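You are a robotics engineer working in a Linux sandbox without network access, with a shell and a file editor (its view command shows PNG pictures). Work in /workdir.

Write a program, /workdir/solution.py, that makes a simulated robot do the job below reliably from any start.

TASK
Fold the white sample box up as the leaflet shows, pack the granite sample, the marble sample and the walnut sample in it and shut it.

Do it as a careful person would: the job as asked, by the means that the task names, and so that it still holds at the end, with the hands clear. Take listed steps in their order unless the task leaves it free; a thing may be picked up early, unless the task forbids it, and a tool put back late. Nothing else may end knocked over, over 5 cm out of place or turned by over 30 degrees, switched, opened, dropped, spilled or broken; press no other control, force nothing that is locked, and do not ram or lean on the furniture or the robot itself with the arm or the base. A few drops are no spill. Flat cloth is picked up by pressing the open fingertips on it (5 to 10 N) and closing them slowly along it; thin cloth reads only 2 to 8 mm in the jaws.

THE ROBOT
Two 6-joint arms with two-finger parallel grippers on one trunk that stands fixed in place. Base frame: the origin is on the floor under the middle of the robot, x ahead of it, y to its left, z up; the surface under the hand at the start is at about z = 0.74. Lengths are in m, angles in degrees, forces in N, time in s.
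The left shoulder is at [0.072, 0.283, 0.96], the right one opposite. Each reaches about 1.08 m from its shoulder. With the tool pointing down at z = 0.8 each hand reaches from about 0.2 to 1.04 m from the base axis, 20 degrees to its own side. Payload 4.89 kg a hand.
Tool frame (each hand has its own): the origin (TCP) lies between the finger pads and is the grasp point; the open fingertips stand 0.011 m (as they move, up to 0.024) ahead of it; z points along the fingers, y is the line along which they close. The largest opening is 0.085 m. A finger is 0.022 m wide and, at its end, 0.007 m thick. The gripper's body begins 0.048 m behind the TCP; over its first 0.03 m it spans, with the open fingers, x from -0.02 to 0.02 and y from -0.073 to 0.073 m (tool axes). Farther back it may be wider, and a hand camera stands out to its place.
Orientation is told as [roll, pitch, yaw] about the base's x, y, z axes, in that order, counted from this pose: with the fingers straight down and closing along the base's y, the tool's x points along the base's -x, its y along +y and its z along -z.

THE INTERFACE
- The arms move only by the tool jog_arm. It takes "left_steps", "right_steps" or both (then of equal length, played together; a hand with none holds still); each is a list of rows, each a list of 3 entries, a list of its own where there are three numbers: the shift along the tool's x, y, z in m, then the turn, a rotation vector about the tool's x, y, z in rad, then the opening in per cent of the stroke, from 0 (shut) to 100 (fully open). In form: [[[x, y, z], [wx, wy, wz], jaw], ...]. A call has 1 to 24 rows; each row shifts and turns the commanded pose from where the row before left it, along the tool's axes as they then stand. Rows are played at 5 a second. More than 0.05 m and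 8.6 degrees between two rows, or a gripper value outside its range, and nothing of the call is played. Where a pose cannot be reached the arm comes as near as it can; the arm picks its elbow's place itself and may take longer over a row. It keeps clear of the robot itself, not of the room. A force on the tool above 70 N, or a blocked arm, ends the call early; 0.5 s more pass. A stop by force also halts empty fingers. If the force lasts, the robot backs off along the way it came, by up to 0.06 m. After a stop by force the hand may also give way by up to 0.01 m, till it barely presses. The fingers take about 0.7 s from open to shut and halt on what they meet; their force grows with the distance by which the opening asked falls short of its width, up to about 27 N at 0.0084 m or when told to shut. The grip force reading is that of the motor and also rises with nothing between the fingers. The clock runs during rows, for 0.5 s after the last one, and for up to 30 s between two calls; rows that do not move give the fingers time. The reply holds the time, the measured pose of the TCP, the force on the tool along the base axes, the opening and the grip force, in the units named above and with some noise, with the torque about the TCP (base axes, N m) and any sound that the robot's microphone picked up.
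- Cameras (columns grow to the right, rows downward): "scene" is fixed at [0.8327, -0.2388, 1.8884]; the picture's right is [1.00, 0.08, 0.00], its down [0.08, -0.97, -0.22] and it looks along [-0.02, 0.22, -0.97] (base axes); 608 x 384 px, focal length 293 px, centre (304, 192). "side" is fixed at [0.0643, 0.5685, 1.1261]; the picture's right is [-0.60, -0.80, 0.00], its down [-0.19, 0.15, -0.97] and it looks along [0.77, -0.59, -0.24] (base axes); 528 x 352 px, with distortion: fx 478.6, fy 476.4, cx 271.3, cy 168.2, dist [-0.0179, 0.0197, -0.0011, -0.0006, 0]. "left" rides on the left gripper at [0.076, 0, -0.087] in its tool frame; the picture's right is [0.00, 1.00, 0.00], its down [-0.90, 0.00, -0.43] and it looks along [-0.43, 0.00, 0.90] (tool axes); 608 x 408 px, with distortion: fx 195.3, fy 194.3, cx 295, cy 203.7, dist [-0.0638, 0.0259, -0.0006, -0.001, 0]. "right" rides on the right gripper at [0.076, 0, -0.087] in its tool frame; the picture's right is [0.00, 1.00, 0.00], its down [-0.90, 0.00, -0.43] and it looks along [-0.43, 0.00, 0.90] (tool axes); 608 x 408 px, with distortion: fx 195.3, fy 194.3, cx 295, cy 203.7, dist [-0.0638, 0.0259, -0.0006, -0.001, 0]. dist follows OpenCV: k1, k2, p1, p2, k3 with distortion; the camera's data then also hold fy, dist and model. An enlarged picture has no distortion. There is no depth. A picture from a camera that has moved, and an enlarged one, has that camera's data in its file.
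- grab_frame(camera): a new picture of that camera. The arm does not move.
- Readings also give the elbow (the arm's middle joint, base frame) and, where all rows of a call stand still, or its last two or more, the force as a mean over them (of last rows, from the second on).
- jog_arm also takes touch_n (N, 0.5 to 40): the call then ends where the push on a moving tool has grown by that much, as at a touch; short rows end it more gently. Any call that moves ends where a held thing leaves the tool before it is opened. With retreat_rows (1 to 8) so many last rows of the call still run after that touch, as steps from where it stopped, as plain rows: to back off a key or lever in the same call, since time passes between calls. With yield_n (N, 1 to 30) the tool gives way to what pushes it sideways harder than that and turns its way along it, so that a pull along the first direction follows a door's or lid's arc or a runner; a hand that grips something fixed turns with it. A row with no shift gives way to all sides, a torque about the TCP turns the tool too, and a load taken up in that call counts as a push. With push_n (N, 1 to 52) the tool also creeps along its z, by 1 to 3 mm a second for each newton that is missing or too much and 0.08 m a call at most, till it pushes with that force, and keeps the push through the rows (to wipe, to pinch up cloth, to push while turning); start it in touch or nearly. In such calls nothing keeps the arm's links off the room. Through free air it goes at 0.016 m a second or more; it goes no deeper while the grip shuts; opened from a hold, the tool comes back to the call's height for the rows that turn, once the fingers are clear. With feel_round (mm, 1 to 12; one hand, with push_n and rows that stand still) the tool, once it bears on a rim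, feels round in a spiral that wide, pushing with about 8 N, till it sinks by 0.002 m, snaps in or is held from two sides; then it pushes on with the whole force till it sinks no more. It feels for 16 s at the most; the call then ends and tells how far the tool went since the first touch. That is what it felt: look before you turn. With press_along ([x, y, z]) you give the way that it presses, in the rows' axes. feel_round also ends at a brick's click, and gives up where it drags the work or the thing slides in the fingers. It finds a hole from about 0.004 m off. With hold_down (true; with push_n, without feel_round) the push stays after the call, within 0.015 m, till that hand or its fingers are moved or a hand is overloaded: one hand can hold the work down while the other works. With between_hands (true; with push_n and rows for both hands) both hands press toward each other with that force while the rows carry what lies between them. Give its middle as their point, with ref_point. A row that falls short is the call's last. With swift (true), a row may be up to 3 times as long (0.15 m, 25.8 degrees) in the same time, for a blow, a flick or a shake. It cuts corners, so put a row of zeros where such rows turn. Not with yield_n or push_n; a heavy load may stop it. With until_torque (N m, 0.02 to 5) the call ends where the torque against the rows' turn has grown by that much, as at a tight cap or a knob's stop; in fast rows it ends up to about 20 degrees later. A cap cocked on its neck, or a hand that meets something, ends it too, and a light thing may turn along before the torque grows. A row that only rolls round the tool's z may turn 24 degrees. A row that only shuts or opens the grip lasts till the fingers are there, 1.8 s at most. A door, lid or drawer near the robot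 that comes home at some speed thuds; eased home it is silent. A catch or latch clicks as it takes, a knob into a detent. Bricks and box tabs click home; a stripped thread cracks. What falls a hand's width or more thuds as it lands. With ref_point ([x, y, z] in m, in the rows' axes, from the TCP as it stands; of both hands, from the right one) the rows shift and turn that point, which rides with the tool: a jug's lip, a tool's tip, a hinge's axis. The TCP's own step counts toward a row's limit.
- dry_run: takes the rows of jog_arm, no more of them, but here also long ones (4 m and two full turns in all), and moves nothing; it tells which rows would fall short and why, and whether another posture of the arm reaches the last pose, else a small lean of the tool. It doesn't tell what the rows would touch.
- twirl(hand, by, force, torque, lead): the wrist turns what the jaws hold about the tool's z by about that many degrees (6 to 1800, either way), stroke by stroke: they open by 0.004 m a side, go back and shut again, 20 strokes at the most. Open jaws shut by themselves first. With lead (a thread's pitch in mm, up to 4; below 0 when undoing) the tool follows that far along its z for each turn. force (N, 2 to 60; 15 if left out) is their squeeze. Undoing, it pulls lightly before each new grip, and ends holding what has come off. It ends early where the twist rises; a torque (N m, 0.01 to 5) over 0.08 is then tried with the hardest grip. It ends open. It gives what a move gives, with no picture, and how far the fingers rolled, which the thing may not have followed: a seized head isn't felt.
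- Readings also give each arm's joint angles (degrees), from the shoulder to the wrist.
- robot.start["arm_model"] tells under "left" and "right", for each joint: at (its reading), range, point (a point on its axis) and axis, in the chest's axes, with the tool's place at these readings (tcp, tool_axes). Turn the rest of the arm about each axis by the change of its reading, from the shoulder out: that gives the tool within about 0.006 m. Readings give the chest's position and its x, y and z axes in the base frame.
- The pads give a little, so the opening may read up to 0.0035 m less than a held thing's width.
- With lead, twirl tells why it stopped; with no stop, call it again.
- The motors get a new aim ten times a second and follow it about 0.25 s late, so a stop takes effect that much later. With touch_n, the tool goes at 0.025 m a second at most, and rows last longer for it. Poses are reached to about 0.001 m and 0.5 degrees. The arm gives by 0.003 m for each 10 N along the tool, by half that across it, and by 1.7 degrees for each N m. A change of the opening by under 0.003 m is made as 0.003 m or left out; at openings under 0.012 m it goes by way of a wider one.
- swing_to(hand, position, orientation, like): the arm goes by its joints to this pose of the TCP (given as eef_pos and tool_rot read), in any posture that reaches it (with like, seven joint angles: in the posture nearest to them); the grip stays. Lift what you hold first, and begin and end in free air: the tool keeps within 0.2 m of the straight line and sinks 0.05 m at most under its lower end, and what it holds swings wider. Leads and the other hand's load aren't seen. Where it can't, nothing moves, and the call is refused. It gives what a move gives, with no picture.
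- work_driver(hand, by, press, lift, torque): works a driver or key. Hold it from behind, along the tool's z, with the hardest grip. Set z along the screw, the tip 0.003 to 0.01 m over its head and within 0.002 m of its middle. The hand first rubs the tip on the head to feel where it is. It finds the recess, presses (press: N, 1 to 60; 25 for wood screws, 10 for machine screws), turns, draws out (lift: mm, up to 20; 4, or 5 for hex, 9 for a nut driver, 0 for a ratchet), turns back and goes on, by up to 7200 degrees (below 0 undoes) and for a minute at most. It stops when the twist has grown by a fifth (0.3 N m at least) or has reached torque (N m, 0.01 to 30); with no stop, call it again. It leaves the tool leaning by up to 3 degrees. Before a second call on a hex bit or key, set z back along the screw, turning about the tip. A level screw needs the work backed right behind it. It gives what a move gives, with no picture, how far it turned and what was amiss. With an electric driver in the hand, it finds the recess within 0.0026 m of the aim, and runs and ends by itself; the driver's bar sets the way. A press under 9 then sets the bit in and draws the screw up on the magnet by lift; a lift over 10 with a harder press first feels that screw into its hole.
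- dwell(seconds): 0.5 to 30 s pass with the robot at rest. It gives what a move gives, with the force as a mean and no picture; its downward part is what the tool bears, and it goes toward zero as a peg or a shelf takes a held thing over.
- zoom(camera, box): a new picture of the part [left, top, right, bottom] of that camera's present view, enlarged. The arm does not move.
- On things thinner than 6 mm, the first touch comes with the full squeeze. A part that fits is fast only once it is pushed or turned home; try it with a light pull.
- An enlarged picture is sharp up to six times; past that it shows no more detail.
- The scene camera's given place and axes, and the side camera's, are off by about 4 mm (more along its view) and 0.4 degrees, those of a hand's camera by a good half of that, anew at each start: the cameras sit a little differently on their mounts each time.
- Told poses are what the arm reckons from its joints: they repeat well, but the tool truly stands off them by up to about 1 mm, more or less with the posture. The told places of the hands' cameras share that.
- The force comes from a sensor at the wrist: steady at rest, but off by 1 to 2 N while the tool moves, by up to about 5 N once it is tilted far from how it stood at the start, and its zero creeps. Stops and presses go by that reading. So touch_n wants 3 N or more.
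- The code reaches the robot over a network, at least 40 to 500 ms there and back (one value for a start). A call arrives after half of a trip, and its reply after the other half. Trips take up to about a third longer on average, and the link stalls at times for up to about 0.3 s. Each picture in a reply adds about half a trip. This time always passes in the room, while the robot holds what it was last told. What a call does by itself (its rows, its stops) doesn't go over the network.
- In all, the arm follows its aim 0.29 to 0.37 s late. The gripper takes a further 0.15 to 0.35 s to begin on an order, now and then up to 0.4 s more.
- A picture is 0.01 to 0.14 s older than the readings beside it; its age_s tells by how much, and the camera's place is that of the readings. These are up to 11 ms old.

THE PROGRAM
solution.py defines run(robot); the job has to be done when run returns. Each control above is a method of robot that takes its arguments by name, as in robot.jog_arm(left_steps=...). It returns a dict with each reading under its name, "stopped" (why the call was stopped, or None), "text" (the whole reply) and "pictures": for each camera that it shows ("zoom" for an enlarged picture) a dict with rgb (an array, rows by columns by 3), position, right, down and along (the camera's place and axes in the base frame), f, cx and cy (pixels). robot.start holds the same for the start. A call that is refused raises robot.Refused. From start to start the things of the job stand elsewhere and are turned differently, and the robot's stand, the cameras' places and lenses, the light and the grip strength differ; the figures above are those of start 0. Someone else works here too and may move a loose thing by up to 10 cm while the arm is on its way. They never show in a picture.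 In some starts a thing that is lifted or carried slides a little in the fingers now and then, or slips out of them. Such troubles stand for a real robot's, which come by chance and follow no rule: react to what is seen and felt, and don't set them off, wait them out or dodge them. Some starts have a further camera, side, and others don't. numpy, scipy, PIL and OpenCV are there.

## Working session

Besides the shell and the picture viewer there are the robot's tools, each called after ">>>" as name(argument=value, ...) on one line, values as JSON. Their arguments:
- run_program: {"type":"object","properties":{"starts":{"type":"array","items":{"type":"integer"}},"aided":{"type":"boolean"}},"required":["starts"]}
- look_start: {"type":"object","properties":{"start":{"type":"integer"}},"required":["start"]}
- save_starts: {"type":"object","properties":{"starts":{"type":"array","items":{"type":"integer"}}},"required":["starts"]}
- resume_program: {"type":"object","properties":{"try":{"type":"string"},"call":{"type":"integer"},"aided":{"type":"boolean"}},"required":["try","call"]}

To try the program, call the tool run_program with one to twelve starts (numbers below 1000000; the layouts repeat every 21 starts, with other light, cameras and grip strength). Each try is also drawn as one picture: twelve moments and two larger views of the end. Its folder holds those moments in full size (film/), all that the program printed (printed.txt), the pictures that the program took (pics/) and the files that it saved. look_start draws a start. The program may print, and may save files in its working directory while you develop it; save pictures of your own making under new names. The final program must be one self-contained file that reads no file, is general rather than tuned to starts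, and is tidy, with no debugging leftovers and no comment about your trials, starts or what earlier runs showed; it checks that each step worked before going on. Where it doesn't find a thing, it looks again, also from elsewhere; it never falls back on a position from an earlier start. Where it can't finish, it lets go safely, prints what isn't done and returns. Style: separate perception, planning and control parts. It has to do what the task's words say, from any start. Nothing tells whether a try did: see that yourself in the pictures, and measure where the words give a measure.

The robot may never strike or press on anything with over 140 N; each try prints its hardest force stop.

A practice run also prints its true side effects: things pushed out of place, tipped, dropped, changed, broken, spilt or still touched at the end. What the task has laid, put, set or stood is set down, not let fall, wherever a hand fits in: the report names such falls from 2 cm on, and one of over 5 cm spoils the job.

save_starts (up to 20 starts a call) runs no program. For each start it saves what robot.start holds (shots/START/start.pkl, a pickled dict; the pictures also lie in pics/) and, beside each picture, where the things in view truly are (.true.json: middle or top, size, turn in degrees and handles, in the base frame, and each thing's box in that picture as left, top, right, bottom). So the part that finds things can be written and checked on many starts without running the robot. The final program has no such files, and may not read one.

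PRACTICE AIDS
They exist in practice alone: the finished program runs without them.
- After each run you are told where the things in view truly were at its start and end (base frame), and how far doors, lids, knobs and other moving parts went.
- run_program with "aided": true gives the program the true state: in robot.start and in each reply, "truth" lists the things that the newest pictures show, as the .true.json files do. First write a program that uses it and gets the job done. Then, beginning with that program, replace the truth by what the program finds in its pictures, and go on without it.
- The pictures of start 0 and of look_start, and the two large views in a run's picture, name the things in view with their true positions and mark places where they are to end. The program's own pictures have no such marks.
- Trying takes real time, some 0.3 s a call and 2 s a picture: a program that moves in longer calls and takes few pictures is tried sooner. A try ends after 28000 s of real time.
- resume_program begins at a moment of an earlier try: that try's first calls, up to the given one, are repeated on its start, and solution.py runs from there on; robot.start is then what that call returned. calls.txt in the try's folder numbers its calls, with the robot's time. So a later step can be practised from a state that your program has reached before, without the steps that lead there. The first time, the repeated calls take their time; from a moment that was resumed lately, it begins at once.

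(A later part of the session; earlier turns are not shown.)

>>> run_program(starts=[41,42,23,26,27,28,29,30,31,33,35,43])

```text
start 41: the program ran to its end; ended at 1019 s after 333 calls; force stops 0; side effects: none; picture: runs/057_start41/film.png
truly, at the start (base frame, m): white sample box middle [0.811, -0.077, 0.741], turned -164.0 degrees; granite sample middle [0.678, 0.202, 0.75], turned -16.0 degrees; white sample box inside top [0.812, -0.078, 0.743], turned -164.0 degrees; marble sample middle [0.81, 0.19, 0.75], turned -116.0 degrees; walnut sample middle [0.953, 0.276, 0.75], turned -150.0 degrees; white sample box right back ear middle [0.732, -0.227, 0.741], turned to 0.0 degrees (shut 90.0, open 0.0); white sample box right side middle [0.698, -0.11, 0.741], turned to 0.0 degrees (shut 90.0, open 0.0); white sample box right lid wing middle [0.775, -0.342, 0.741], turned to 0.0 degrees (shut 90.0, open 0.0); white sample box back wall middle [0.846, -0.195, 0.741], turned to -0.0 degrees (shut 90.0, open 0.0); white sample box right front ear middle [0.663, 0.011, 0.741], turned to 0.0 degrees (shut 90.0, open 0.0); white sample box lid middle [0.879, -0.308, 0.741], turned to 0.0 degrees (shut 90.0, open 0.0); white sample box front wall middle [0.776, 0.042, 0.741], turned to -0.0 degrees (shut 90.0, open 0.0); white sample box wall top middle [0.769, 0.066, 0.741], turned to 0.0 degrees (shut 90.0, open 0.0); white sample box inner wall middle [0.763, 0.089, 0.741], turned to 0.0 degrees (shut 90.0, open 0.0); white sample box left back ear middle [0.959, -0.161, 0.741], turned to 0.0 degrees (shut 90.0, open 0.0); white sample box left side middle [0.925, -0.043, 0.741], turned to 0.0 degrees (shut 90.0, open 0.0)
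truly, at the end (base frame, m): white sample box middle [0.749, -0.176, 0.741], turned 83.0 degrees; granite sample middle [0.776, -0.204, 0.753], turned 83.0 degrees; white sample box inside top [0.747, -0.176, 0.743], turned 83.0 degrees; marble sample middle [0.786, -0.136, 0.753], turned -97.0 degrees; walnut sample middle [0.699, -0.162, 0.753], turned 173.0 degrees; white sample box left back ear middle [0.642, -0.235, 0.763], turned to 89.4 degrees (shut 90.0, open 0.0)
truly, parts that move: white sample box right back ear turns from 90 (shut) to 0 (open) degrees: 0 at the start, -11.3 to 145.7 on the way, 89.4 at the end; white sample box right side turns from 90 (shut) to 0 (open) degrees: 0 at the start, -1.7 to 139.8 on the way, 89.3 at the end; white sample box right lid wing turns from 90 (shut) to 0 (open) degrees: 0 at the start, 0 to 151.8 on the way, 90.3 at the end; white sample box back wall turns from 90 (shut) to 0 (open) degrees: -0 at the start, -0.5 to 90.6 on the way, 88.5 at the end; white sample box right front ear turns from 90 (shut) to 0 (open) degrees: 0 at the start, -11.3 to 145.8 on the way, 89.5 at the end; white sample box lid turns from 90 (shut) to 0 (open) degrees: 0 at the start, -3.3 to 93.1 on the way, 93.1 at the end; white sample box front wall turns from 90 (shut) to 0 (open) degrees: -0 at the start, -0.1 to 90.7 on the way, 89.4 at the end; white sample box wall top turns from 90 (shut) to 0 (open) degrees: 0 at the start, -0.1 to 98.3 on the way, 80.7 at the end

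start 42: the program ran to its end; ended at 1027 s after 344 calls; force stops 0; side effects: none; picture: runs/057_start42/film.png
truly, at the start (base frame, m): white sample box middle [0.812, -0.178, 0.741], turned 178.0 degrees; granite sample middle [0.737, 0.133, 0.75], turned 28.0 degrees; white sample box inside top [0.812, -0.18, 0.743], turned 178.0 degrees; marble sample middle [0.952, 0.314, 0.75], turned 87.0 degrees; walnut sample middle [0.856, 0.21, 0.75], turned -136.0 degrees; white sample box right side middle [0.694, -0.174, 0.741], turned to 0.0 degrees (shut 90.0, open 0.0); white sample box right back ear middle [0.689, -0.296, 0.741], turned to 0.0 degrees (shut 90.0, open 0.0); white sample box right front ear middle [0.698, -0.049, 0.741], turned to 0.0 degrees (shut 90.0, open 0.0); white sample box back wall middle [0.807, -0.301, 0.741], turned to -0.0 degrees (shut 90.0, open 0.0); white sample box right lid wing middle [0.694, -0.418, 0.741], turned to 0.0 degrees (shut 90.0, open 0.0); white sample box front wall middle [0.816, -0.055, 0.741], turned to -0.0 degrees (shut 90.0, open 0.0); white sample box wall top middle [0.817, -0.03, 0.741], turned to 0.0 degrees (shut 90.0, open 0.0); white sample box inner wall middle [0.818, -0.006, 0.741], turned to 0.0 degrees (shut 90.0, open 0.0); white sample box lid middle [0.803, -0.419, 0.741], turned to 0.0 degrees (shut 90.0, open 0.0); white sample box left side middle [0.93, -0.182, 0.741], turned to 0.0 degrees (shut 90.0, open 0.0)
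truly, at the end (base frame, m): white sample box middle [0.747, -0.175, 0.741], turned 84.0 degrees; granite sample middle [0.774, -0.201, 0.753], turned 84.0 degrees; white sample box inside top [0.746, -0.175, 0.743], turned 84.0 degrees; marble sample middle [0.783, -0.131, 0.753], turned 85.0 degrees; walnut sample middle [0.697, -0.158, 0.753], turned 175.0 degrees; white sample box left back ear middle [0.642, -0.236, 0.763], turned to 89.5 degrees (shut 90.0, open 0.0)
truly, parts that move: white sample box right side turns from 90 (shut) to 0 (open) degrees: 0 at the start, -0.6 to 140.9 on the way, 89.8 at the end; white sample box right back ear turns from 90 (shut) to 0 (open) degrees: 0 at the start, -13.7 to 145.9 on the way, 89.4 at the end; white sample box right front ear turns from 90 (shut) to 0 (open) degrees: 0 at the start, -13.8 to 145.6 on the way, 89.5 at the end; white sample box back wall turns from 90 (shut) to 0 (open) degrees: -0 at the start, -0.5 to 90.6 on the way, 88.4 at the end; white sample box right lid wing turns from 90 (shut) to 0 (open) degrees: 0 at the start, 0 to 145.2 on the way, 87.5 at the end; white sample box front wall turns from 90 (shut) to 0 (open) degrees: -0 at the start, -0.2 to 90.7 on the way, 89.4 at the end; white sample box wall top turns from 90 (shut) to 0 (open) degrees: 0 at the start, -0.1 to 98.2 on the way, 80.9 at the end; white sample box inner wall turns from 90 (shut) to 0 (open) degrees: 0 at the start, 0 to 109.3 on the way, 98.1 at the end

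start 23: the program ran to its end; ended at 1042 s after 333 calls; force stops 0; side effects: none; picture: runs/057_start23/film.png
truly, at the start (base frame, m): white sample box middle [0.814, -0.198, 0.741], turned -171.0 degrees; granite sample middle [0.692, 0.131, 0.75], turned 146.0 degrees; white sample box inside top [0.815, -0.2, 0.743], turned -171.0 degrees; marble sample middle [0.974, 0.199, 0.75], turned -53.0 degrees; walnut sample middle [0.985, 0.042, 0.75], turned 130.0 degrees; white sample box right back ear middle [0.717, -0.338, 0.741], turned to 0.0 degrees (shut 90.0, open 0.0); white sample box right side middle [0.698, -0.216, 0.741], turned to 0.0 degrees (shut 90.0, open 0.0); white sample box right lid wing middle [0.745, -0.456, 0.741], turned to 0.0 degrees (shut 90.0, open 0.0); white sample box back wall middle [0.834, -0.32, 0.741], turned to -0.0 degrees (shut 90.0, open 0.0); white sample box lid middle [0.852, -0.437, 0.741], turned to 0.0 degrees (shut 90.0, open 0.0); white sample box right front ear middle [0.678, -0.093, 0.741], turned to 0.0 degrees (shut 90.0, open 0.0); white sample box left back ear middle [0.95, -0.301, 0.741], turned to 0.0 degrees (shut 90.0, open 0.0); white sample box front wall middle [0.795, -0.076, 0.741], turned to -0.0 degrees (shut 90.0, open 0.0); white sample box left side middle [0.931, -0.18, 0.741], turned to 0.0 degrees (shut 90.0, open 0.0); white sample box lid flap middle [0.869, -0.549, 0.741], turned to 0.0 degrees (shut 90.0, open 0.0); white sample box left lid wing middle [0.96, -0.423, 0.741], turned to 0.0 degrees (shut 90.0, open 0.0)
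truly, at the end (base frame, m): white sample box middle [0.748, -0.176, 0.741], turned 82.0 degrees; granite sample middle [0.775, -0.2, 0.753], turned 83.0 degrees; white sample box inside top [0.747, -0.175, 0.743], turned 82.0 degrees; marble sample middle [0.784, -0.134, 0.753], turned -98.0 degrees; walnut sample middle [0.698, -0.159, 0.753], turned -7.0 degrees
truly, parts that move: white sample box right back ear turns from 90 (shut) to 0 (open) degrees: 0 at the start, -15.1 to 145.8 on the way, 89.3 at the end; white sample box right side turns from 90 (shut) to 0 (open) degrees: 0 at the start, -0.4 to 141.6 on the way, 89.4 at the end; white sample box right lid wing turns from 90 (shut) to 0 (open) degrees: 0 at the start, 0 to 156.4 on the way, 92.8 at the end; white sample box back wall turns from 90 (shut) to 0 (open) degrees: -0 at the start, -0.4 to 90.6 on the way, 87.1 at the end; white sample box lid turns from 90 (shut) to 0 (open) degrees: 0 at the start, -4.2 to 93.4 on the way, 93.3 at the end; white sample box right front ear turns from 90 (shut) to 0 (open) degrees: 0 at the start, -15.2 to 145.5 on the way, 89.5 at the end; white sample box left back ear turns from 90 (shut) to 0 (open) degrees: 0 at the start, -24.1 to 144.8 on the way, 89.4 at the end; white sample box front wall turns from 90 (shut) to 0 (open) degrees: -0 at the start, -0.5 to 90.8 on the way, 89.4 at the end

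start 26: the program ran to its end; ended at 987 s after 353 calls; force stops 0; side effects: none; picture: runs/057_start26/film.png
truly, at the start (base frame, m): white sample box middle [0.813, -0.177, 0.741], turned -179.0 degrees; granite sample middle [0.743, 0.199, 0.75], turned -125.0 degrees; white sample box inside top [0.813, -0.179, 0.743], turned -179.0 degrees; marble sample middle [0.848, 0.154, 0.75], turned -177.0 degrees; walnut sample middle [1.019, 0.129, 0.75], turned -128.0 degrees; white sample box right back ear middle [0.697, -0.301, 0.741], turned to 0.0 degrees (shut 90.0, open 0.0); white sample box right side middle [0.695, -0.178, 0.741], turned to 0.0 degrees (shut 90.0, open 0.0); white sample box back wall middle [0.815, -0.3, 0.741], turned to -0.0 degrees (shut 90.0, open 0.0); white sample box right lid wing middle [0.707, -0.422, 0.741], turned to 0.0 degrees (shut 90.0, open 0.0); white sample box lid middle [0.816, -0.418, 0.741], turned to 0.0 degrees (shut 90.0, open 0.0); white sample box right front ear middle [0.694, -0.053, 0.741], turned to 0.0 degrees (shut 90.0, open 0.0); white sample box left back ear middle [0.933, -0.298, 0.741], turned to 0.0 degrees (shut 90.0, open 0.0); white sample box front wall middle [0.812, -0.054, 0.741], turned to -0.0 degrees (shut 90.0, open 0.0); white sample box left side middle [0.932, -0.176, 0.741], turned to 0.0 degrees (shut 90.0, open 0.0); white sample box wall top middle [0.812, -0.029, 0.741], turned to 0.0 degrees (shut 90.0, open 0.0); white sample box left lid wing middle [0.925, -0.42, 0.741], turned to 0.0 degrees (shut 90.0, open 0.0)
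truly, at the end (base frame, m): white sample box middle [0.771, -0.177, 0.741], turned 83.0 degrees; granite sample middle [0.801, -0.2, 0.753], turned -96.0 degrees; white sample box inside top [0.77, -0.177, 0.743], turned 83.0 degrees; marble sample middle [0.808, -0.134, 0.753], turned -96.0 degrees; walnut sample middle [0.723, -0.161, 0.753], turned 173.0 degrees
truly, parts that move: white sample box right back ear turns from 90 (shut) to 0 (open) degrees: 0 at the start, -16.9 to 145.2 on the way, 89.3 at the end; white sample box right side turns from 90 (shut) to 0 (open) degrees: 0 at the start, -1.1 to 141.9 on the way, 89.9 at the end; white sample box back wall turns from 90 (shut) to 0 (open) degrees: -0 at the start, -1.8 to 90.6 on the way, 87.2 at the end; white sample box right lid wing turns from 90 (shut) to 0 (open) degrees: 0 at the start, 0 to 149.9 on the way, 89.3 at the end; white sample box lid turns from 90 (shut) to 0 (open) degrees: 0 at the start, -3.9 to 93.8 on the way, 93.7 at the end; white sample box right front ear turns from 90 (shut) to 0 (open) degrees: 0 at the start, -16.9 to 145.7 on the way, 89.6 at the end; white sample box left back ear turns from 90 (shut) to 0 (open) degrees: 0 at the start, -23.8 to 145.2 on the way, 89.4 at the end; white sample box front wall turns from 90 (shut) to 0 (open) degrees: -0 at the start, -0 to 90.8 on the way, 89.4 at the end

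start 27: the program ran to its end; ended at 1038 s after 330 calls; force stops 0; side effects: none; picture: runs/057_start27/film.png
truly, at the start (base frame, m): white sample box middle [0.785, -0.009, 0.741], turned 156.0 degrees; granite sample middle [0.672, 0.248, 0.75], turned -157.0 degrees; white sample box inside top [0.784, -0.01, 0.743], turned 156.0 degrees; marble sample middle [0.786, 0.291, 0.75], turned -79.0 degrees; walnut sample middle [0.988, 0.239, 0.75], turned 126.0 degrees; white sample box right lid wing middle [0.584, -0.186, 0.741], turned to 0.0 degrees (shut 90.0, open 0.0); white sample box lid middle [0.685, -0.228, 0.741], turned to 0.0 degrees (shut 90.0, open 0.0); white sample box right back ear middle [0.626, -0.071, 0.741], turned to 0.0 degrees (shut 90.0, open 0.0); white sample box lid flap middle [0.638, -0.332, 0.741], turned to 0.0 degrees (shut 90.0, open 0.0); white sample box back wall middle [0.733, -0.121, 0.741], turned to -0.0 degrees (shut 90.0, open 0.0); white sample box left lid wing middle [0.782, -0.276, 0.741], turned to 0.0 degrees (shut 90.0, open 0.0); white sample box right front ear middle [0.729, 0.154, 0.741], turned to 0.0 degrees (shut 90.0, open 0.0); white sample box right side middle [0.677, 0.04, 0.741], turned to 0.0 degrees (shut 90.0, open 0.0); white sample box left back ear middle [0.841, -0.169, 0.741], turned to 0.0 degrees (shut 90.0, open 0.0); white sample box inner wall middle [0.856, 0.148, 0.741], turned to 0.0 degrees (shut 90.0, open 0.0)
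truly, at the end (base frame, m): white sample box middle [0.748, -0.175, 0.741], turned 83.0 degrees; granite sample middle [0.775, -0.202, 0.753], turned -97.0 degrees; white sample box inside top [0.747, -0.174, 0.743], turned 83.0 degrees; marble sample middle [0.789, -0.134, 0.753], turned -96.0 degrees; walnut sample middle [0.699, -0.159, 0.753], turned -7.0 degrees
truly, parts that move: white sample box right lid wing turns from 90 (shut) to 0 (open) degrees: 0 at the start, 0 to 154.8 on the way, 92.2 at the end; white sample box lid turns from 90 (shut) to 0 (open) degrees: 0 at the start, -4.5 to 93.5 on the way, 93.4 at the end; white sample box right back ear turns from 90 (shut) to 0 (open) degrees: 0 at the start, -14.8 to 145.1 on the way, 89.3 at the end; white sample box lid flap turns from 90 (shut) to 0 (open) degrees: 0 at the start, 0 to 142.3 on the way, 86.1 at the end; white sample box back wall turns from 90 (shut) to 0 (open) degrees: -0 at the start, -0.7 to 90.6 on the way, 87.1 at the end; white sample box left lid wing turns from 90 (shut) to 0 (open) degrees: 0 at the start, -1 to 158.5 on the way, 93.4 at the end; white sample box right front ear turns from 90 (shut) to 0 (open) degrees: 0 at the start, -14.8 to 145.3 on the way, 89.6 at the end; white sample box right side turns from 90 (shut) to 0 (open) degrees: 0 at the start, -0.3 to 141.5 on the way, 89.9 at the end

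start 28: the program ran to its end; ended at 968 s after 356 calls; force stops 0; side effects: none; picture: runs/057_start28/film.png
truly, at the start (base frame, m): white sample box middle [0.766, -0.225, 0.741], turned 147.0 degrees; granite sample middle [0.731, 0.086, 0.75], turned -41.0 degrees; white sample box inside top [0.766, -0.226, 0.743], turned 147.0 degrees; marble sample middle [1.0, 0.018, 0.75], turned 55.0 degrees; walnut sample middle [0.878, 0.024, 0.75], turned 115.0 degrees; white sample box back wall middle [0.7, -0.328, 0.741], turned to -0.0 degrees (shut 90.0, open 0.0); white sample box right back ear middle [0.601, -0.264, 0.741], turned to 0.0 degrees (shut 90.0, open 0.0); white sample box lid middle [0.636, -0.428, 0.741], turned to 0.0 degrees (shut 90.0, open 0.0); white sample box right lid wing middle [0.543, -0.372, 0.741], turned to 0.0 degrees (shut 90.0, open 0.0); white sample box right side middle [0.667, -0.161, 0.741], turned to 0.0 degrees (shut 90.0, open 0.0); white sample box left back ear middle [0.8, -0.391, 0.741], turned to 0.0 degrees (shut 90.0, open 0.0); white sample box left lid wing middle [0.726, -0.489, 0.741], turned to 0.0 degrees (shut 90.0, open 0.0); white sample box left side middle [0.866, -0.288, 0.741], turned to 0.0 degrees (shut 90.0, open 0.0); white sample box right front ear middle [0.735, -0.055, 0.741], turned to 0.0 degrees (shut 90.0, open 0.0); white sample box lid flap middle [0.575, -0.523, 0.741], turned to 0.0 degrees (shut 90.0, open 0.0); white sample box front wall middle [0.833, -0.121, 0.741], turned to -0.0 degrees (shut 90.0, open 0.0)
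truly, at the end (base frame, m): white sample box middle [0.752, -0.173, 0.741], turned 83.0 degrees; granite sample middle [0.779, -0.198, 0.753], turned -97.0 degrees; white sample box inside top [0.75, -0.173, 0.743], turned 83.0 degrees; marble sample middle [0.791, -0.133, 0.753], turned 84.0 degrees; walnut sample middle [0.702, -0.155, 0.753], turned -7.0 degrees
truly, parts that move: white sample box back wall turns from 90 (shut) to 0 (open) degrees: -0 at the start, -0.5 to 90.6 on the way, 87.3 at the end; white sample box right back ear turns from 90 (shut) to 0 (open) degrees: 0 at the start, -12.9 to 145.5 on the way, 89.3 at the end; white sample box lid turns from 90 (shut) to 0 (open) degrees: 0 at the start, -3.7 to 94.3 on the way, 94.3 at the end; white sample box right lid wing turns from 90 (shut) to 0 (open) degrees: 0 at the start, 0 to 162.7 on the way, 91.7 at the end; white sample box right side turns from 90 (shut) to 0 (open) degrees: 0 at the start, -1.2 to 140.5 on the way, 89.5 at the end; white sample box left back ear turns from 90 (shut) to 0 (open) degrees: 0 at the start, -23.4 to 145.5 on the way, 89.3 at the end; white sample box left lid wing turns from 90 (shut) to 0 (open) degrees: 0 at the start, -0.3 to 163.1 on the way, 92 at the end; white sample box left side turns from 90 (shut) to 0 (open) degrees: 0 at the start, -0.3 to 145.7 on the way, 89.7 at the end

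start 29: the program ran to its end; ended at 993 s after 351 calls; force stops 0; side effects: none; picture: runs/057_start29/film.png
truly, at the start (base frame, m): white sample box middle [0.805, -0.282, 0.741], turned -154.0 degrees; granite sample middle [0.863, 0.018, 0.75], turned 38.0 degrees; white sample box inside top [0.806, -0.283, 0.743], turned -154.0 degrees; marble sample middle [0.873, 0.203, 0.75], turned 70.0 degrees; walnut sample middle [0.997, 0.064, 0.75], turned 170.0 degrees; white sample box right front ear middle [0.644, -0.22, 0.741], turned to 0.0 degrees (shut 90.0, open 0.0); white sample box right side middle [0.698, -0.333, 0.741], turned to 0.0 degrees (shut 90.0, open 0.0); white sample box front wall middle [0.752, -0.171, 0.741], turned to -0.0 degrees (shut 90.0, open 0.0); white sample box wall top middle [0.741, -0.148, 0.741], turned to 0.0 degrees (shut 90.0, open 0.0); white sample box inner wall middle [0.73, -0.126, 0.741], turned to 0.0 degrees (shut 90.0, open 0.0); white sample box right back ear middle [0.752, -0.443, 0.741], turned to 0.0 degrees (shut 90.0, open 0.0); white sample box left front ear middle [0.857, -0.118, 0.741], turned to 0.0 degrees (shut 90.0, open 0.0); white sample box back wall middle [0.858, -0.393, 0.741], turned to -0.0 degrees (shut 90.0, open 0.0)
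truly, at the end (base frame, m): white sample box middle [0.746, -0.175, 0.741], turned 83.0 degrees; granite sample middle [0.77, -0.203, 0.753], turned 83.0 degrees; white sample box inside top [0.744, -0.175, 0.743], turned 83.0 degrees; marble sample middle [0.783, -0.135, 0.753], turned 83.0 degrees; walnut sample middle [0.698, -0.16, 0.753], turned 173.0 degrees; white sample box left back ear middle [0.639, -0.234, 0.763], turned to 89.4 degrees (shut 90.0, open 0.0)
truly, parts that move: white sample box right front ear turns from 90 (shut) to 0 (open) degrees: 0 at the start, -16.1 to 145.8 on the way, 89.5 at the end; white sample box right side turns from 90 (shut) to 0 (open) degrees: 0 at the start, -0.5 to 141.7 on the way, 89.4 at the end; white sample box front wall turns from 90 (shut) to 0 (open) degrees: -0 at the start, -0 to 90.8 on the way, 89.4 at the end; white sample box wall top turns from 90 (shut) to 0 (open) degrees: 0 at the start, -0.1 to 98.1 on the way, 80 at the end; white sample box inner wall turns from 90 (shut) to 0 (open) degrees: 0 at the start, 0 to 112.5 on the way, 98.9 at the end; white sample box right back ear turns from 90 (shut) to 0 (open) degrees: 0 at the start, -16.1 to 145.5 on the way, 89.4 at the end; white sample box left front ear turns from 90 (shut) to 0 (open) degrees: 0 at the start, -24.9 to 145 on the way, 89.6 at the end; white sample box back wall turns from 90 (shut) to 0 (open) degrees: -0 at the start, -0.7 to 90.6 on the way, 88 at the end

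start 30: the program ran to its end; ended at 1036 s after 340 calls; force stops 0; side effects: none; picture: runs/057_start30/film.png
truly, at the start (base frame, m): white sample box middle [0.778, -0.201, 0.741], turned 178.0 degrees; granite sample middle [0.66, 0.168, 0.75], turned -73.0 degrees; white sample box inside top [0.778, -0.202, 0.743], turned 178.0 degrees; marble sample middle [0.778, 0.126, 0.75], turned 118.0 degrees; walnut sample middle [0.931, 0.078, 0.75], turned 153.0 degrees; white sample box right back ear middle [0.655, -0.318, 0.741], turned to 0.0 degrees (shut 90.0, open 0.0); white sample box right lid wing middle [0.659, -0.44, 0.741], turned to 0.0 degrees (shut 90.0, open 0.0); white sample box back wall middle [0.773, -0.324, 0.741], turned to -0.0 degrees (shut 90.0, open 0.0); white sample box lid middle [0.768, -0.442, 0.741], turned to 0.0 degrees (shut 90.0, open 0.0); white sample box right side middle [0.66, -0.196, 0.741], turned to 0.0 degrees (shut 90.0, open 0.0); white sample box lid flap middle [0.763, -0.555, 0.741], turned to 0.0 degrees (shut 90.0, open 0.0); white sample box right front ear middle [0.665, -0.071, 0.741], turned to 0.0 degrees (shut 90.0, open 0.0); white sample box left lid wing middle [0.876, -0.449, 0.741], turned to 0.0 degrees (shut 90.0, open 0.0); white sample box left back ear middle [0.89, -0.328, 0.741], turned to 0.0 degrees (shut 90.0, open 0.0); white sample box inner wall middle [0.785, -0.028, 0.741], turned to 0.0 degrees (shut 90.0, open 0.0); white sample box left side middle [0.896, -0.206, 0.741], turned to 0.0 degrees (shut 90.0, open 0.0)
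truly, at the end (base frame, m): white sample box middle [0.75, -0.172, 0.741], turned 83.0 degrees; granite sample middle [0.779, -0.198, 0.753], turned -97.0 degrees; white sample box inside top [0.749, -0.172, 0.743], turned 83.0 degrees; marble sample middle [0.787, -0.131, 0.753], turned 83.0 degrees; walnut sample middle [0.7, -0.156, 0.753], turned -7.0 degrees
truly, parts that move: white sample box right back ear turns from 90 (shut) to 0 (open) degrees: 0 at the start, -14 to 146.4 on the way, 89.4 at the end; white sample box right lid wing turns from 90 (shut) to 0 (open) degrees: 0 at the start, 0 to 157.8 on the way, 93.8 at the end; white sample box back wall turns from 90 (shut) to 0 (open) degrees: -0 at the start, -0.5 to 90.6 on the way, 88 at the end; white sample box lid turns from 90 (shut) to 0 (open) degrees: 0 at the start, -3.3 to 93.2 on the way, 93.2 at the end; white sample box right side turns from 90 (shut) to 0 (open) degrees: 0 at the start, -0.9 to 141 on the way, 89.3 at the end; white sample box lid flap turns from 90 (shut) to 0 (open) degrees: 0 at the start, 0 to 141.4 on the way, 86.6 at the end; white sample box right front ear turns from 90 (shut) to 0 (open) degrees: 0 at the start, -14 to 145.2 on the way, 89.5 at the end; white sample box left lid wing turns from 90 (shut) to 0 (open) degrees: 0 at the start, -1 to 158.4 on the way, 94.4 at the end

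start 31: the program ran to its end; ended at 1035 s after 360 calls; force stops 1, the hardest at 70 N; side effects: none; picture: runs/057_start31/film.png
truly, at the start (base frame, m): white sample box middle [0.832, -0.105, 0.741], turned -179.0 degrees; granite sample middle [0.682, 0.089, 0.75], turned -164.0 degrees; white sample box inside top [0.832, -0.107, 0.743], turned -179.0 degrees; marble sample middle [0.802, 0.189, 0.75], turned -17.0 degrees; walnut sample middle [0.917, 0.185, 0.75], turned 68.0 degrees; white sample box right back ear middle [0.716, -0.23, 0.741], turned to 0.0 degrees (shut 90.0, open 0.0); white sample box right side middle [0.713, -0.107, 0.741], turned to 0.0 degrees (shut 90.0, open 0.0); white sample box right lid wing middle [0.727, -0.351, 0.741], turned to 0.0 degrees (shut 90.0, open 0.0); white sample box right front ear middle [0.712, 0.018, 0.741], turned to 0.0 degrees (shut 90.0, open 0.0); white sample box inner wall middle [0.829, 0.067, 0.741], turned to 0.0 degrees (shut 90.0, open 0.0); white sample box wall top middle [0.829, 0.043, 0.741], turned to 0.0 degrees (shut 90.0, open 0.0); white sample box back wall middle [0.833, -0.229, 0.741], turned to -0.0 degrees (shut 90.0, open 0.0); white sample box front wall middle [0.83, 0.018, 0.741], turned to -0.0 degrees (shut 90.0, open 0.0); white sample box lid middle [0.835, -0.347, 0.741], turned to 0.0 degrees (shut 90.0, open 0.0)
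truly, at the end (base frame, m): white sample box middle [0.749, -0.173, 0.741], turned 84.0 degrees; granite sample middle [0.778, -0.198, 0.753], turned -96.0 degrees; white sample box inside top [0.747, -0.173, 0.743], turned 84.0 degrees; marble sample middle [0.783, -0.131, 0.753], turned 84.0 degrees; walnut sample middle [0.699, -0.156, 0.753], turned -6.0 degrees
truly, parts that move: white sample box right back ear turns from 90 (shut) to 0 (open) degrees: 0 at the start, -15 to 145.8 on the way, 89.3 at the end; white sample box right side turns from 90 (shut) to 0 (open) degrees: 0 at the start, 0 to 141.7 on the way, 89.8 at the end; white sample box right lid wing turns from 90 (shut) to 0 (open) degrees: 0 at the start, 0 to 153.8 on the way, 91.2 at the end; white sample box right front ear turns from 90 (shut) to 0 (open) degrees: 0 at the start, -15.2 to 145.7 on the way, 89.5 at the end; white sample box inner wall turns from 90 (shut) to 0 (open) degrees: 0 at the start, 0 to 106.5 on the way, 98.1 at the end; white sample box wall top turns from 90 (shut) to 0 (open) degrees: 0 at the start, -0.1 to 98.4 on the way, 80.9 at the end; white sample box back wall turns from 90 (shut) to 0 (open) degrees: -0 at the start, -0.8 to 90.6 on the way, 87.2 at the end; white sample box front wall turns from 90 (shut) to 0 (open) degrees: -0 at the start, -0.1 to 90.7 on the way, 89.4 at the end

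start 33: the program ran to its end; ended at 987 s after 346 calls; force stops 0; side effects: none; picture: runs/057_start33/film.png
truly, at the start (base frame, m): white sample box middle [0.742, -0.22, 0.741], turned -173.0 degrees; granite sample middle [0.722, 0.051, 0.75], turned 150.0 degrees; white sample box inside top [0.742, -0.221, 0.743], turned -173.0 degrees; marble sample middle [0.953, -0.018, 0.75], turned 87.0 degrees; walnut sample middle [0.839, 0.107, 0.75], turned -145.0 degrees; white sample box right back ear middle [0.641, -0.356, 0.741], turned to 0.0 degrees (shut 90.0, open 0.0); white sample box right lid wing middle [0.665, -0.476, 0.741], turned to 0.0 degrees (shut 90.0, open 0.0); white sample box back wall middle [0.758, -0.342, 0.741], turned to -0.0 degrees (shut 90.0, open 0.0); white sample box lid middle [0.773, -0.459, 0.741], turned to 0.0 degrees (shut 90.0, open 0.0); white sample box right side middle [0.625, -0.235, 0.741], turned to 0.0 degrees (shut 90.0, open 0.0); white sample box left back ear middle [0.874, -0.327, 0.741], turned to 0.0 degrees (shut 90.0, open 0.0); white sample box left lid wing middle [0.881, -0.448, 0.741], turned to 0.0 degrees (shut 90.0, open 0.0); white sample box lid flap middle [0.787, -0.572, 0.741], turned to 0.0 degrees (shut 90.0, open 0.0); white sample box left side middle [0.859, -0.205, 0.741], turned to 0.0 degrees (shut 90.0, open 0.0); white sample box right front ear middle [0.609, -0.11, 0.741], turned to 0.0 degrees (shut 90.0, open 0.0); white sample box front wall middle [0.727, -0.097, 0.741], turned to -0.0 degrees (shut 90.0, open 0.0)
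truly, at the end (base frame, m): white sample box middle [0.747, -0.179, 0.741], turned 83.0 degrees; granite sample middle [0.775, -0.205, 0.753], turned 83.0 degrees; white sample box inside top [0.745, -0.179, 0.743], turned 83.0 degrees; marble sample middle [0.784, -0.137, 0.753], turned 84.0 degrees; walnut sample middle [0.696, -0.162, 0.753], turned 173.0 degrees; white sample box left back ear middle [0.64, -0.238, 0.763], turned to 89.4 degrees (shut 90.0, open 0.0)
truly, parts that move: white sample box right back ear turns from 90 (shut) to 0 (open) degrees: 0 at the start, -15.6 to 145.7 on the way, 89.3 at the end; white sample box right lid wing turns from 90 (shut) to 0 (open) degrees: 0 at the start, 0 to 151.1 on the way, 89.8 at the end; white sample box back wall turns from 90 (shut) to 0 (open) degrees: -0 at the start, -0.8 to 90.6 on the way, 87.2 at the end; white sample box lid turns from 90 (shut) to 0 (open) degrees: 0 at the start, -3.2 to 93.8 on the way, 93.8 at the end; white sample box right side turns from 90 (shut) to 0 (open) degrees: 0 at the start, -0.3 to 141.6 on the way, 89.9 at the end; white sample box left back ear turns from 90 (shut) to 0 (open) degrees: 0 at the start, -24.4 to 144.6 on the way, 89.4 at the end; white sample box left lid wing turns from 90 (shut) to 0 (open) degrees: 0 at the start, -0.8 to 161.7 on the way, 96.2 at the end; white sample box lid flap turns from 90 (shut) to 0 (open) degrees: 0 at the start, 0 to 142.5 on the way, 85.8 at the end

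start 35: the program ran to its end; ended at 933 s after 334 calls; force stops 0; side effects: none; picture: runs/057_start35/film.png
truly, at the start (base frame, m): white sample box middle [0.77, -0.273, 0.741], turned 167.0 degrees; granite sample middle [0.773, 0.212, 0.75], turned -178.0 degrees; white sample box inside top [0.77, -0.274, 0.743], turned 167.0 degrees; marble sample middle [0.7, 0.0, 0.75], turned -166.0 degrees; walnut sample middle [0.883, 0.036, 0.75], turned 176.0 degrees; white sample box right back ear middle [0.628, -0.366, 0.741], turned to 0.0 degrees (shut 90.0, open 0.0); white sample box right side middle [0.655, -0.246, 0.741], turned to 0.0 degrees (shut 90.0, open 0.0); white sample box back wall middle [0.743, -0.393, 0.741], turned to -0.0 degrees (shut 90.0, open 0.0); white sample box right lid wing middle [0.61, -0.487, 0.741], turned to 0.0 degrees (shut 90.0, open 0.0); white sample box right front ear middle [0.683, -0.124, 0.741], turned to 0.0 degrees (shut 90.0, open 0.0); white sample box lid middle [0.717, -0.508, 0.741], turned to 0.0 degrees (shut 90.0, open 0.0); white sample box front wall middle [0.798, -0.152, 0.741], turned to -0.0 degrees (shut 90.0, open 0.0); white sample box wall top middle [0.803, -0.128, 0.741], turned to 0.0 degrees (shut 90.0, open 0.0); white sample box inner wall middle [0.809, -0.104, 0.741], turned to 0.0 degrees (shut 90.0, open 0.0); white sample box left back ear middle [0.858, -0.418, 0.741], turned to 0.0 degrees (shut 90.0, open 0.0); white sample box left side middle [0.886, -0.299, 0.741], turned to 0.0 degrees (shut 90.0, open 0.0)
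truly, at the end (base frame, m): white sample box middle [0.752, -0.199, 0.741], turned 84.0 degrees; granite sample middle [0.78, -0.224, 0.753], turned -95.0 degrees; white sample box inside top [0.75, -0.199, 0.743], turned 84.0 degrees; marble sample middle [0.79, -0.157, 0.753], turned -94.0 degrees; walnut sample middle [0.702, -0.182, 0.753], turned 174.0 degrees; white sample box left back ear middle [0.646, -0.26, 0.763], turned to 89.3 degrees (shut 90.0, open 0.0)
truly, parts that move: white sample box right back ear turns from 90 (shut) to 0 (open) degrees: 0 at the start, -14.6 to 145.6 on the way, 89.3 at the end; white sample box right side turns from 90 (shut) to 0 (open) degrees: 0 at the start, -0.7 to 141.3 on the way, 89.3 at the end; white sample box back wall turns from 90 (shut) to 0 (open) degrees: -0 at the start, -0.7 to 90.6 on the way, 87.1 at the end; white sample box right lid wing turns from 90 (shut) to 0 (open) degrees: 0 at the start, 0 to 147.9 on the way, 87.8 at the end; white sample box right front ear turns from 90 (shut) to 0 (open) degrees: 0 at the start, -14.6 to 146 on the way, 89.5 at the end; white sample box lid turns from 90 (shut) to 0 (open) degrees: 0 at the start, -6.4 to 93.5 on the way, 92.9 at the end; white sample box front wall turns from 90 (shut) to 0 (open) degrees: -0 at the start, -0.4 to 90.7 on the way, 89.4 at the end; white sample box wall top turns from 90 (shut) to 0 (open) degrees: 0 at the start, -0.1 to 98.1 on the way, 81.1 at the end

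start 43: the program ran to its end; ended at 950 s after 336 calls; force stops 0; side effects: none; picture: runs/057_start43/film.png
truly, at the start (base frame, m): white sample box middle [0.808, -0.186, 0.741], turned -175.0 degrees; granite sample middle [0.755, 0.101, 0.75], turned -174.0 degrees; white sample box inside top [0.809, -0.188, 0.743], turned -175.0 degrees; marble sample middle [0.84, 0.2, 0.75], turned 94.0 degrees; walnut sample middle [0.992, 0.034, 0.75], turned -104.0 degrees; white sample box right back ear middle [0.703, -0.319, 0.741], turned to 0.0 degrees (shut 90.0, open 0.0); white sample box right lid wing middle [0.724, -0.439, 0.741], turned to 0.0 degrees (shut 90.0, open 0.0); white sample box right side middle [0.691, -0.197, 0.741], turned to 0.0 degrees (shut 90.0, open 0.0); white sample box back wall middle [0.82, -0.309, 0.741], turned to -0.0 degrees (shut 90.0, open 0.0); white sample box lid middle [0.832, -0.426, 0.741], turned to 0.0 degrees (shut 90.0, open 0.0); white sample box right front ear middle [0.679, -0.072, 0.741], turned to 0.0 degrees (shut 90.0, open 0.0); white sample box lid flap middle [0.842, -0.539, 0.741], turned to 0.0 degrees (shut 90.0, open 0.0); white sample box left back ear middle [0.938, -0.297, 0.741], turned to 0.0 degrees (shut 90.0, open 0.0); white sample box left lid wing middle [0.94, -0.419, 0.741], turned to 0.0 degrees (shut 90.0, open 0.0); white sample box front wall middle [0.797, -0.063, 0.741], turned to -0.0 degrees (shut 90.0, open 0.0); white sample box left side middle [0.926, -0.175, 0.741], turned to 0.0 degrees (shut 90.0, open 0.0)
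truly, at the end (base frame, m): white sample box middle [0.75, -0.169, 0.741], turned 83.0 degrees; granite sample middle [0.779, -0.194, 0.753], turned -97.0 degrees; white sample box inside top [0.749, -0.169, 0.743], turned 83.0 degrees; marble sample middle [0.789, -0.126, 0.753], turned 84.0 degrees; walnut sample middle [0.701, -0.153, 0.753], turned 174.0 degrees
truly, parts that move: white sample box right back ear turns from 90 (shut) to 0 (open) degrees: 0 at the start, -13.3 to 146.3 on the way, 89.3 at the end; white sample box right lid wing turns from 90 (shut) to 0 (open) degrees: 0 at the start, 0 to 154.4 on the way, 91.7 at the end; white sample box right side turns from 90 (shut) to 0 (open) degrees: 0 at the start, -0.2 to 140.7 on the way, 90 at the end; white sample box back wall turns from 90 (shut) to 0 (open) degrees: -0 at the start, -0.6 to 90.6 on the way, 87.1 at the end; white sample box lid turns from 90 (shut) to 0 (open) degrees: 0 at the start, -3.8 to 93.6 on the way, 93.5 at the end; white sample box right front ear turns from 90 (shut) to 0 (open) degrees: 0 at the start, -13.3 to 145 on the way, 89.6 at the end; white sample box lid flap turns from 90 (shut) to 0 (open) degrees: 0 at the start, 0 to 141.9 on the way, 86.1 at the end; white sample box left back ear turns from 90 (shut) to 0 (open) degrees: 0 at the start, -23.3 to 145.2 on the way, 89.4 at the end
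```

```bash
cd /workdir
for r in runs/057_start*; do echo "## $r"; grep -E "^Trying|^While|NOTE|None q|^Not done|^The samples" $r/log.txt | grep -v "heard: click, click" | cut -c1-210; grep "  box " $r/log.txt | tail -2 | cut -c1-150; done
```

```text
## runs/057_start23
The samples are packed and the box is shut.
  box 309 t=966.9 [ 749.1 -176.7   82.3] q0.75 err None wing_r=93 wing_l=95   
  box 332 t=1035.5 [ 748.4 -176.2   82.3] q0.88 err None back=87 lid=94   
## runs/057_start26
Trying to pack the granite sample: the left hand missed its grip.
The samples are packed and the box is shut.
  box 329 t=920.3 [ 773.5 -176.    83.3] q0.77 err None wing_r=90 wing_l=96   
  box 352 t=980.8 [ 772.4 -176.3   83.2] q0.86 err None back=87 lid=94   
## runs/057_start27
The samples are packed and the box is shut.
  box 306 t=962.8 [ 750.3 -175.7   82.5] q0.78 err None wing_r=93 wing_l=95   
  box 329 t=1030.4 [ 749.6 -175.3   82.4] q0.88 err None back=88 lid=93   
## runs/057_start28
The samples are packed and the box is shut.
  box 332 t=904.0 [ 753.4 -173.5   82.8] q0.79 err None lid=12 wing_r=92 wing_l=93   
  box 355 t=962.6 [ 752.5 -172.7   82.8] q0.82 err None back=101 lid=80   
## runs/057_start29
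Trying to pack the granite sample: the left hand met something.
The samples are packed and the box is shut.
  box 327 t=923.3 [ 748.4 -175.9   83. ] q0.87 err None wing_r=91 wing_l=95   
  box 350 t=986.5 [ 747.1 -175.6   82.9] q0.89 err None back=89 lid=93   
## runs/057_start30
The samples are packed and the box is shut.
  box 316 t=962.7 [ 751.3 -172.1   83.1] q0.79 err None wing_r=95 wing_l=95   
  box 339 t=1028.9 [ 749.6 -171.9   82.9] q0.83 err None back=104 lid=78   
## runs/057_start31
   NOTE 31 81.7 stopped in row 23 (left hand): the force on the tool passed its limit at 70 N (the readings are from after the stop); the commanded pose is now the measured one
Trying to raise the side walls: stopped in row 23 (left hand): the force on the tool passed its limit at 70 N (the readings are from after the stop); the commanded pose is now the measured one.
The samples are packed and the box is shut.
  box 336 t=963.5 [ 750.9 -174.4   83.9] q0.78 err None wing_r=92 wing_l=94   
  box 359 t=1026.6 [ 749.7 -173.7   83.8] q0.87 err None back=88 lid=94   
## runs/057_start33
The samples are packed and the box is shut.
  box 322 t=918.3 [ 747.7 -179.    82.9] q0.87 err None wing_r=90 wing_l=97   
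  box 345 t=980.5 [ 746.8 -178.6   82.8] q0.89 err None back=87 lid=94   
## runs/057_start35
The samples are packed and the box is shut.
  box 310 t=867.1 [ 754.7 -201.5   83.8] q0.79 err None wing_r=87 wing_l=96   
  box 333 t=926.9 [ 752.5 -200.6   83.8] q0.79 err None back=87 lid=93   
## runs/057_start41
The samples are packed and the box is shut.
  box 309 t=946.4 [ 750.  -176.9   82.7] q0.78 err None wing_r=90 wing_l=96   
  box 332 t=1012.3 [ 749.1 -176.    82.8] q0.82 err None back=102 lid=79   
## runs/057_start42
Trying to pack the granite sample: the left hand missed its grip.
The samples are packed and the box is shut.
  box 320 t=954.7 [ 748.3 -174.5   84.1] q0.83 err None wing_l=95   
  box 343 t=1020.3 [ 747.3 -173.7   84.1] q0.89 err None back=89 lid=92   
## runs/057_start43
The samples are packed and the box is shut.
  box 312 t=883.4 [ 752.4 -168.6   83.1] q0.83 err None wing_r=92 wing_l=95   
  box 335 t=944.0 [ 751.4 -168.4   83. ] q0.90 err None back=87 lid=94   
```

```bash
cd /workdir && ls && wc -l src/*.py && cat mk.sh
```

```text
__pycache__
box.py
ds.py
e1.py
e2.py
fake.py
geo.py
kin.py
last.sh
lib0.py
lib1.py
mk.sh
mke.sh
mont.py
off.py
old_perception_stub.txt
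pics
pt.py
rep.sh
runs
shots
solution.py
src
st.py
start0
t2.py
t_fit.py
t_lid.py
  206 src/1_model.py
  441 src/2_perception.py
  301 src/3_planning.py
  157 src/4_control.py
  620 src/5_job.py
   52 src/dev_e.py
   53 src/dev_log.py
   56 src/dev_spy.py
   25 src/dev_truth.py
   24 src/dev_w.py
   13 src/dev_x.py
 1948 total
#!/bin/bash
# mk.sh [truth|spy|final] [FIRST LAST]
cd /workdir/src; cat [1-5]_*.py > ../solution.py
case ${1:-final} in truth) cat dev_log.py dev_truth.py >> ../solution.py;; spy) cat dev_log.py dev_spy.py >> ../solution.py;; esac
[ -n "$2" ] && echo "FIRST, LAST = $2, ${3:-99}" >> ../solution.py
python3 -m py_compile ../solution.py
```

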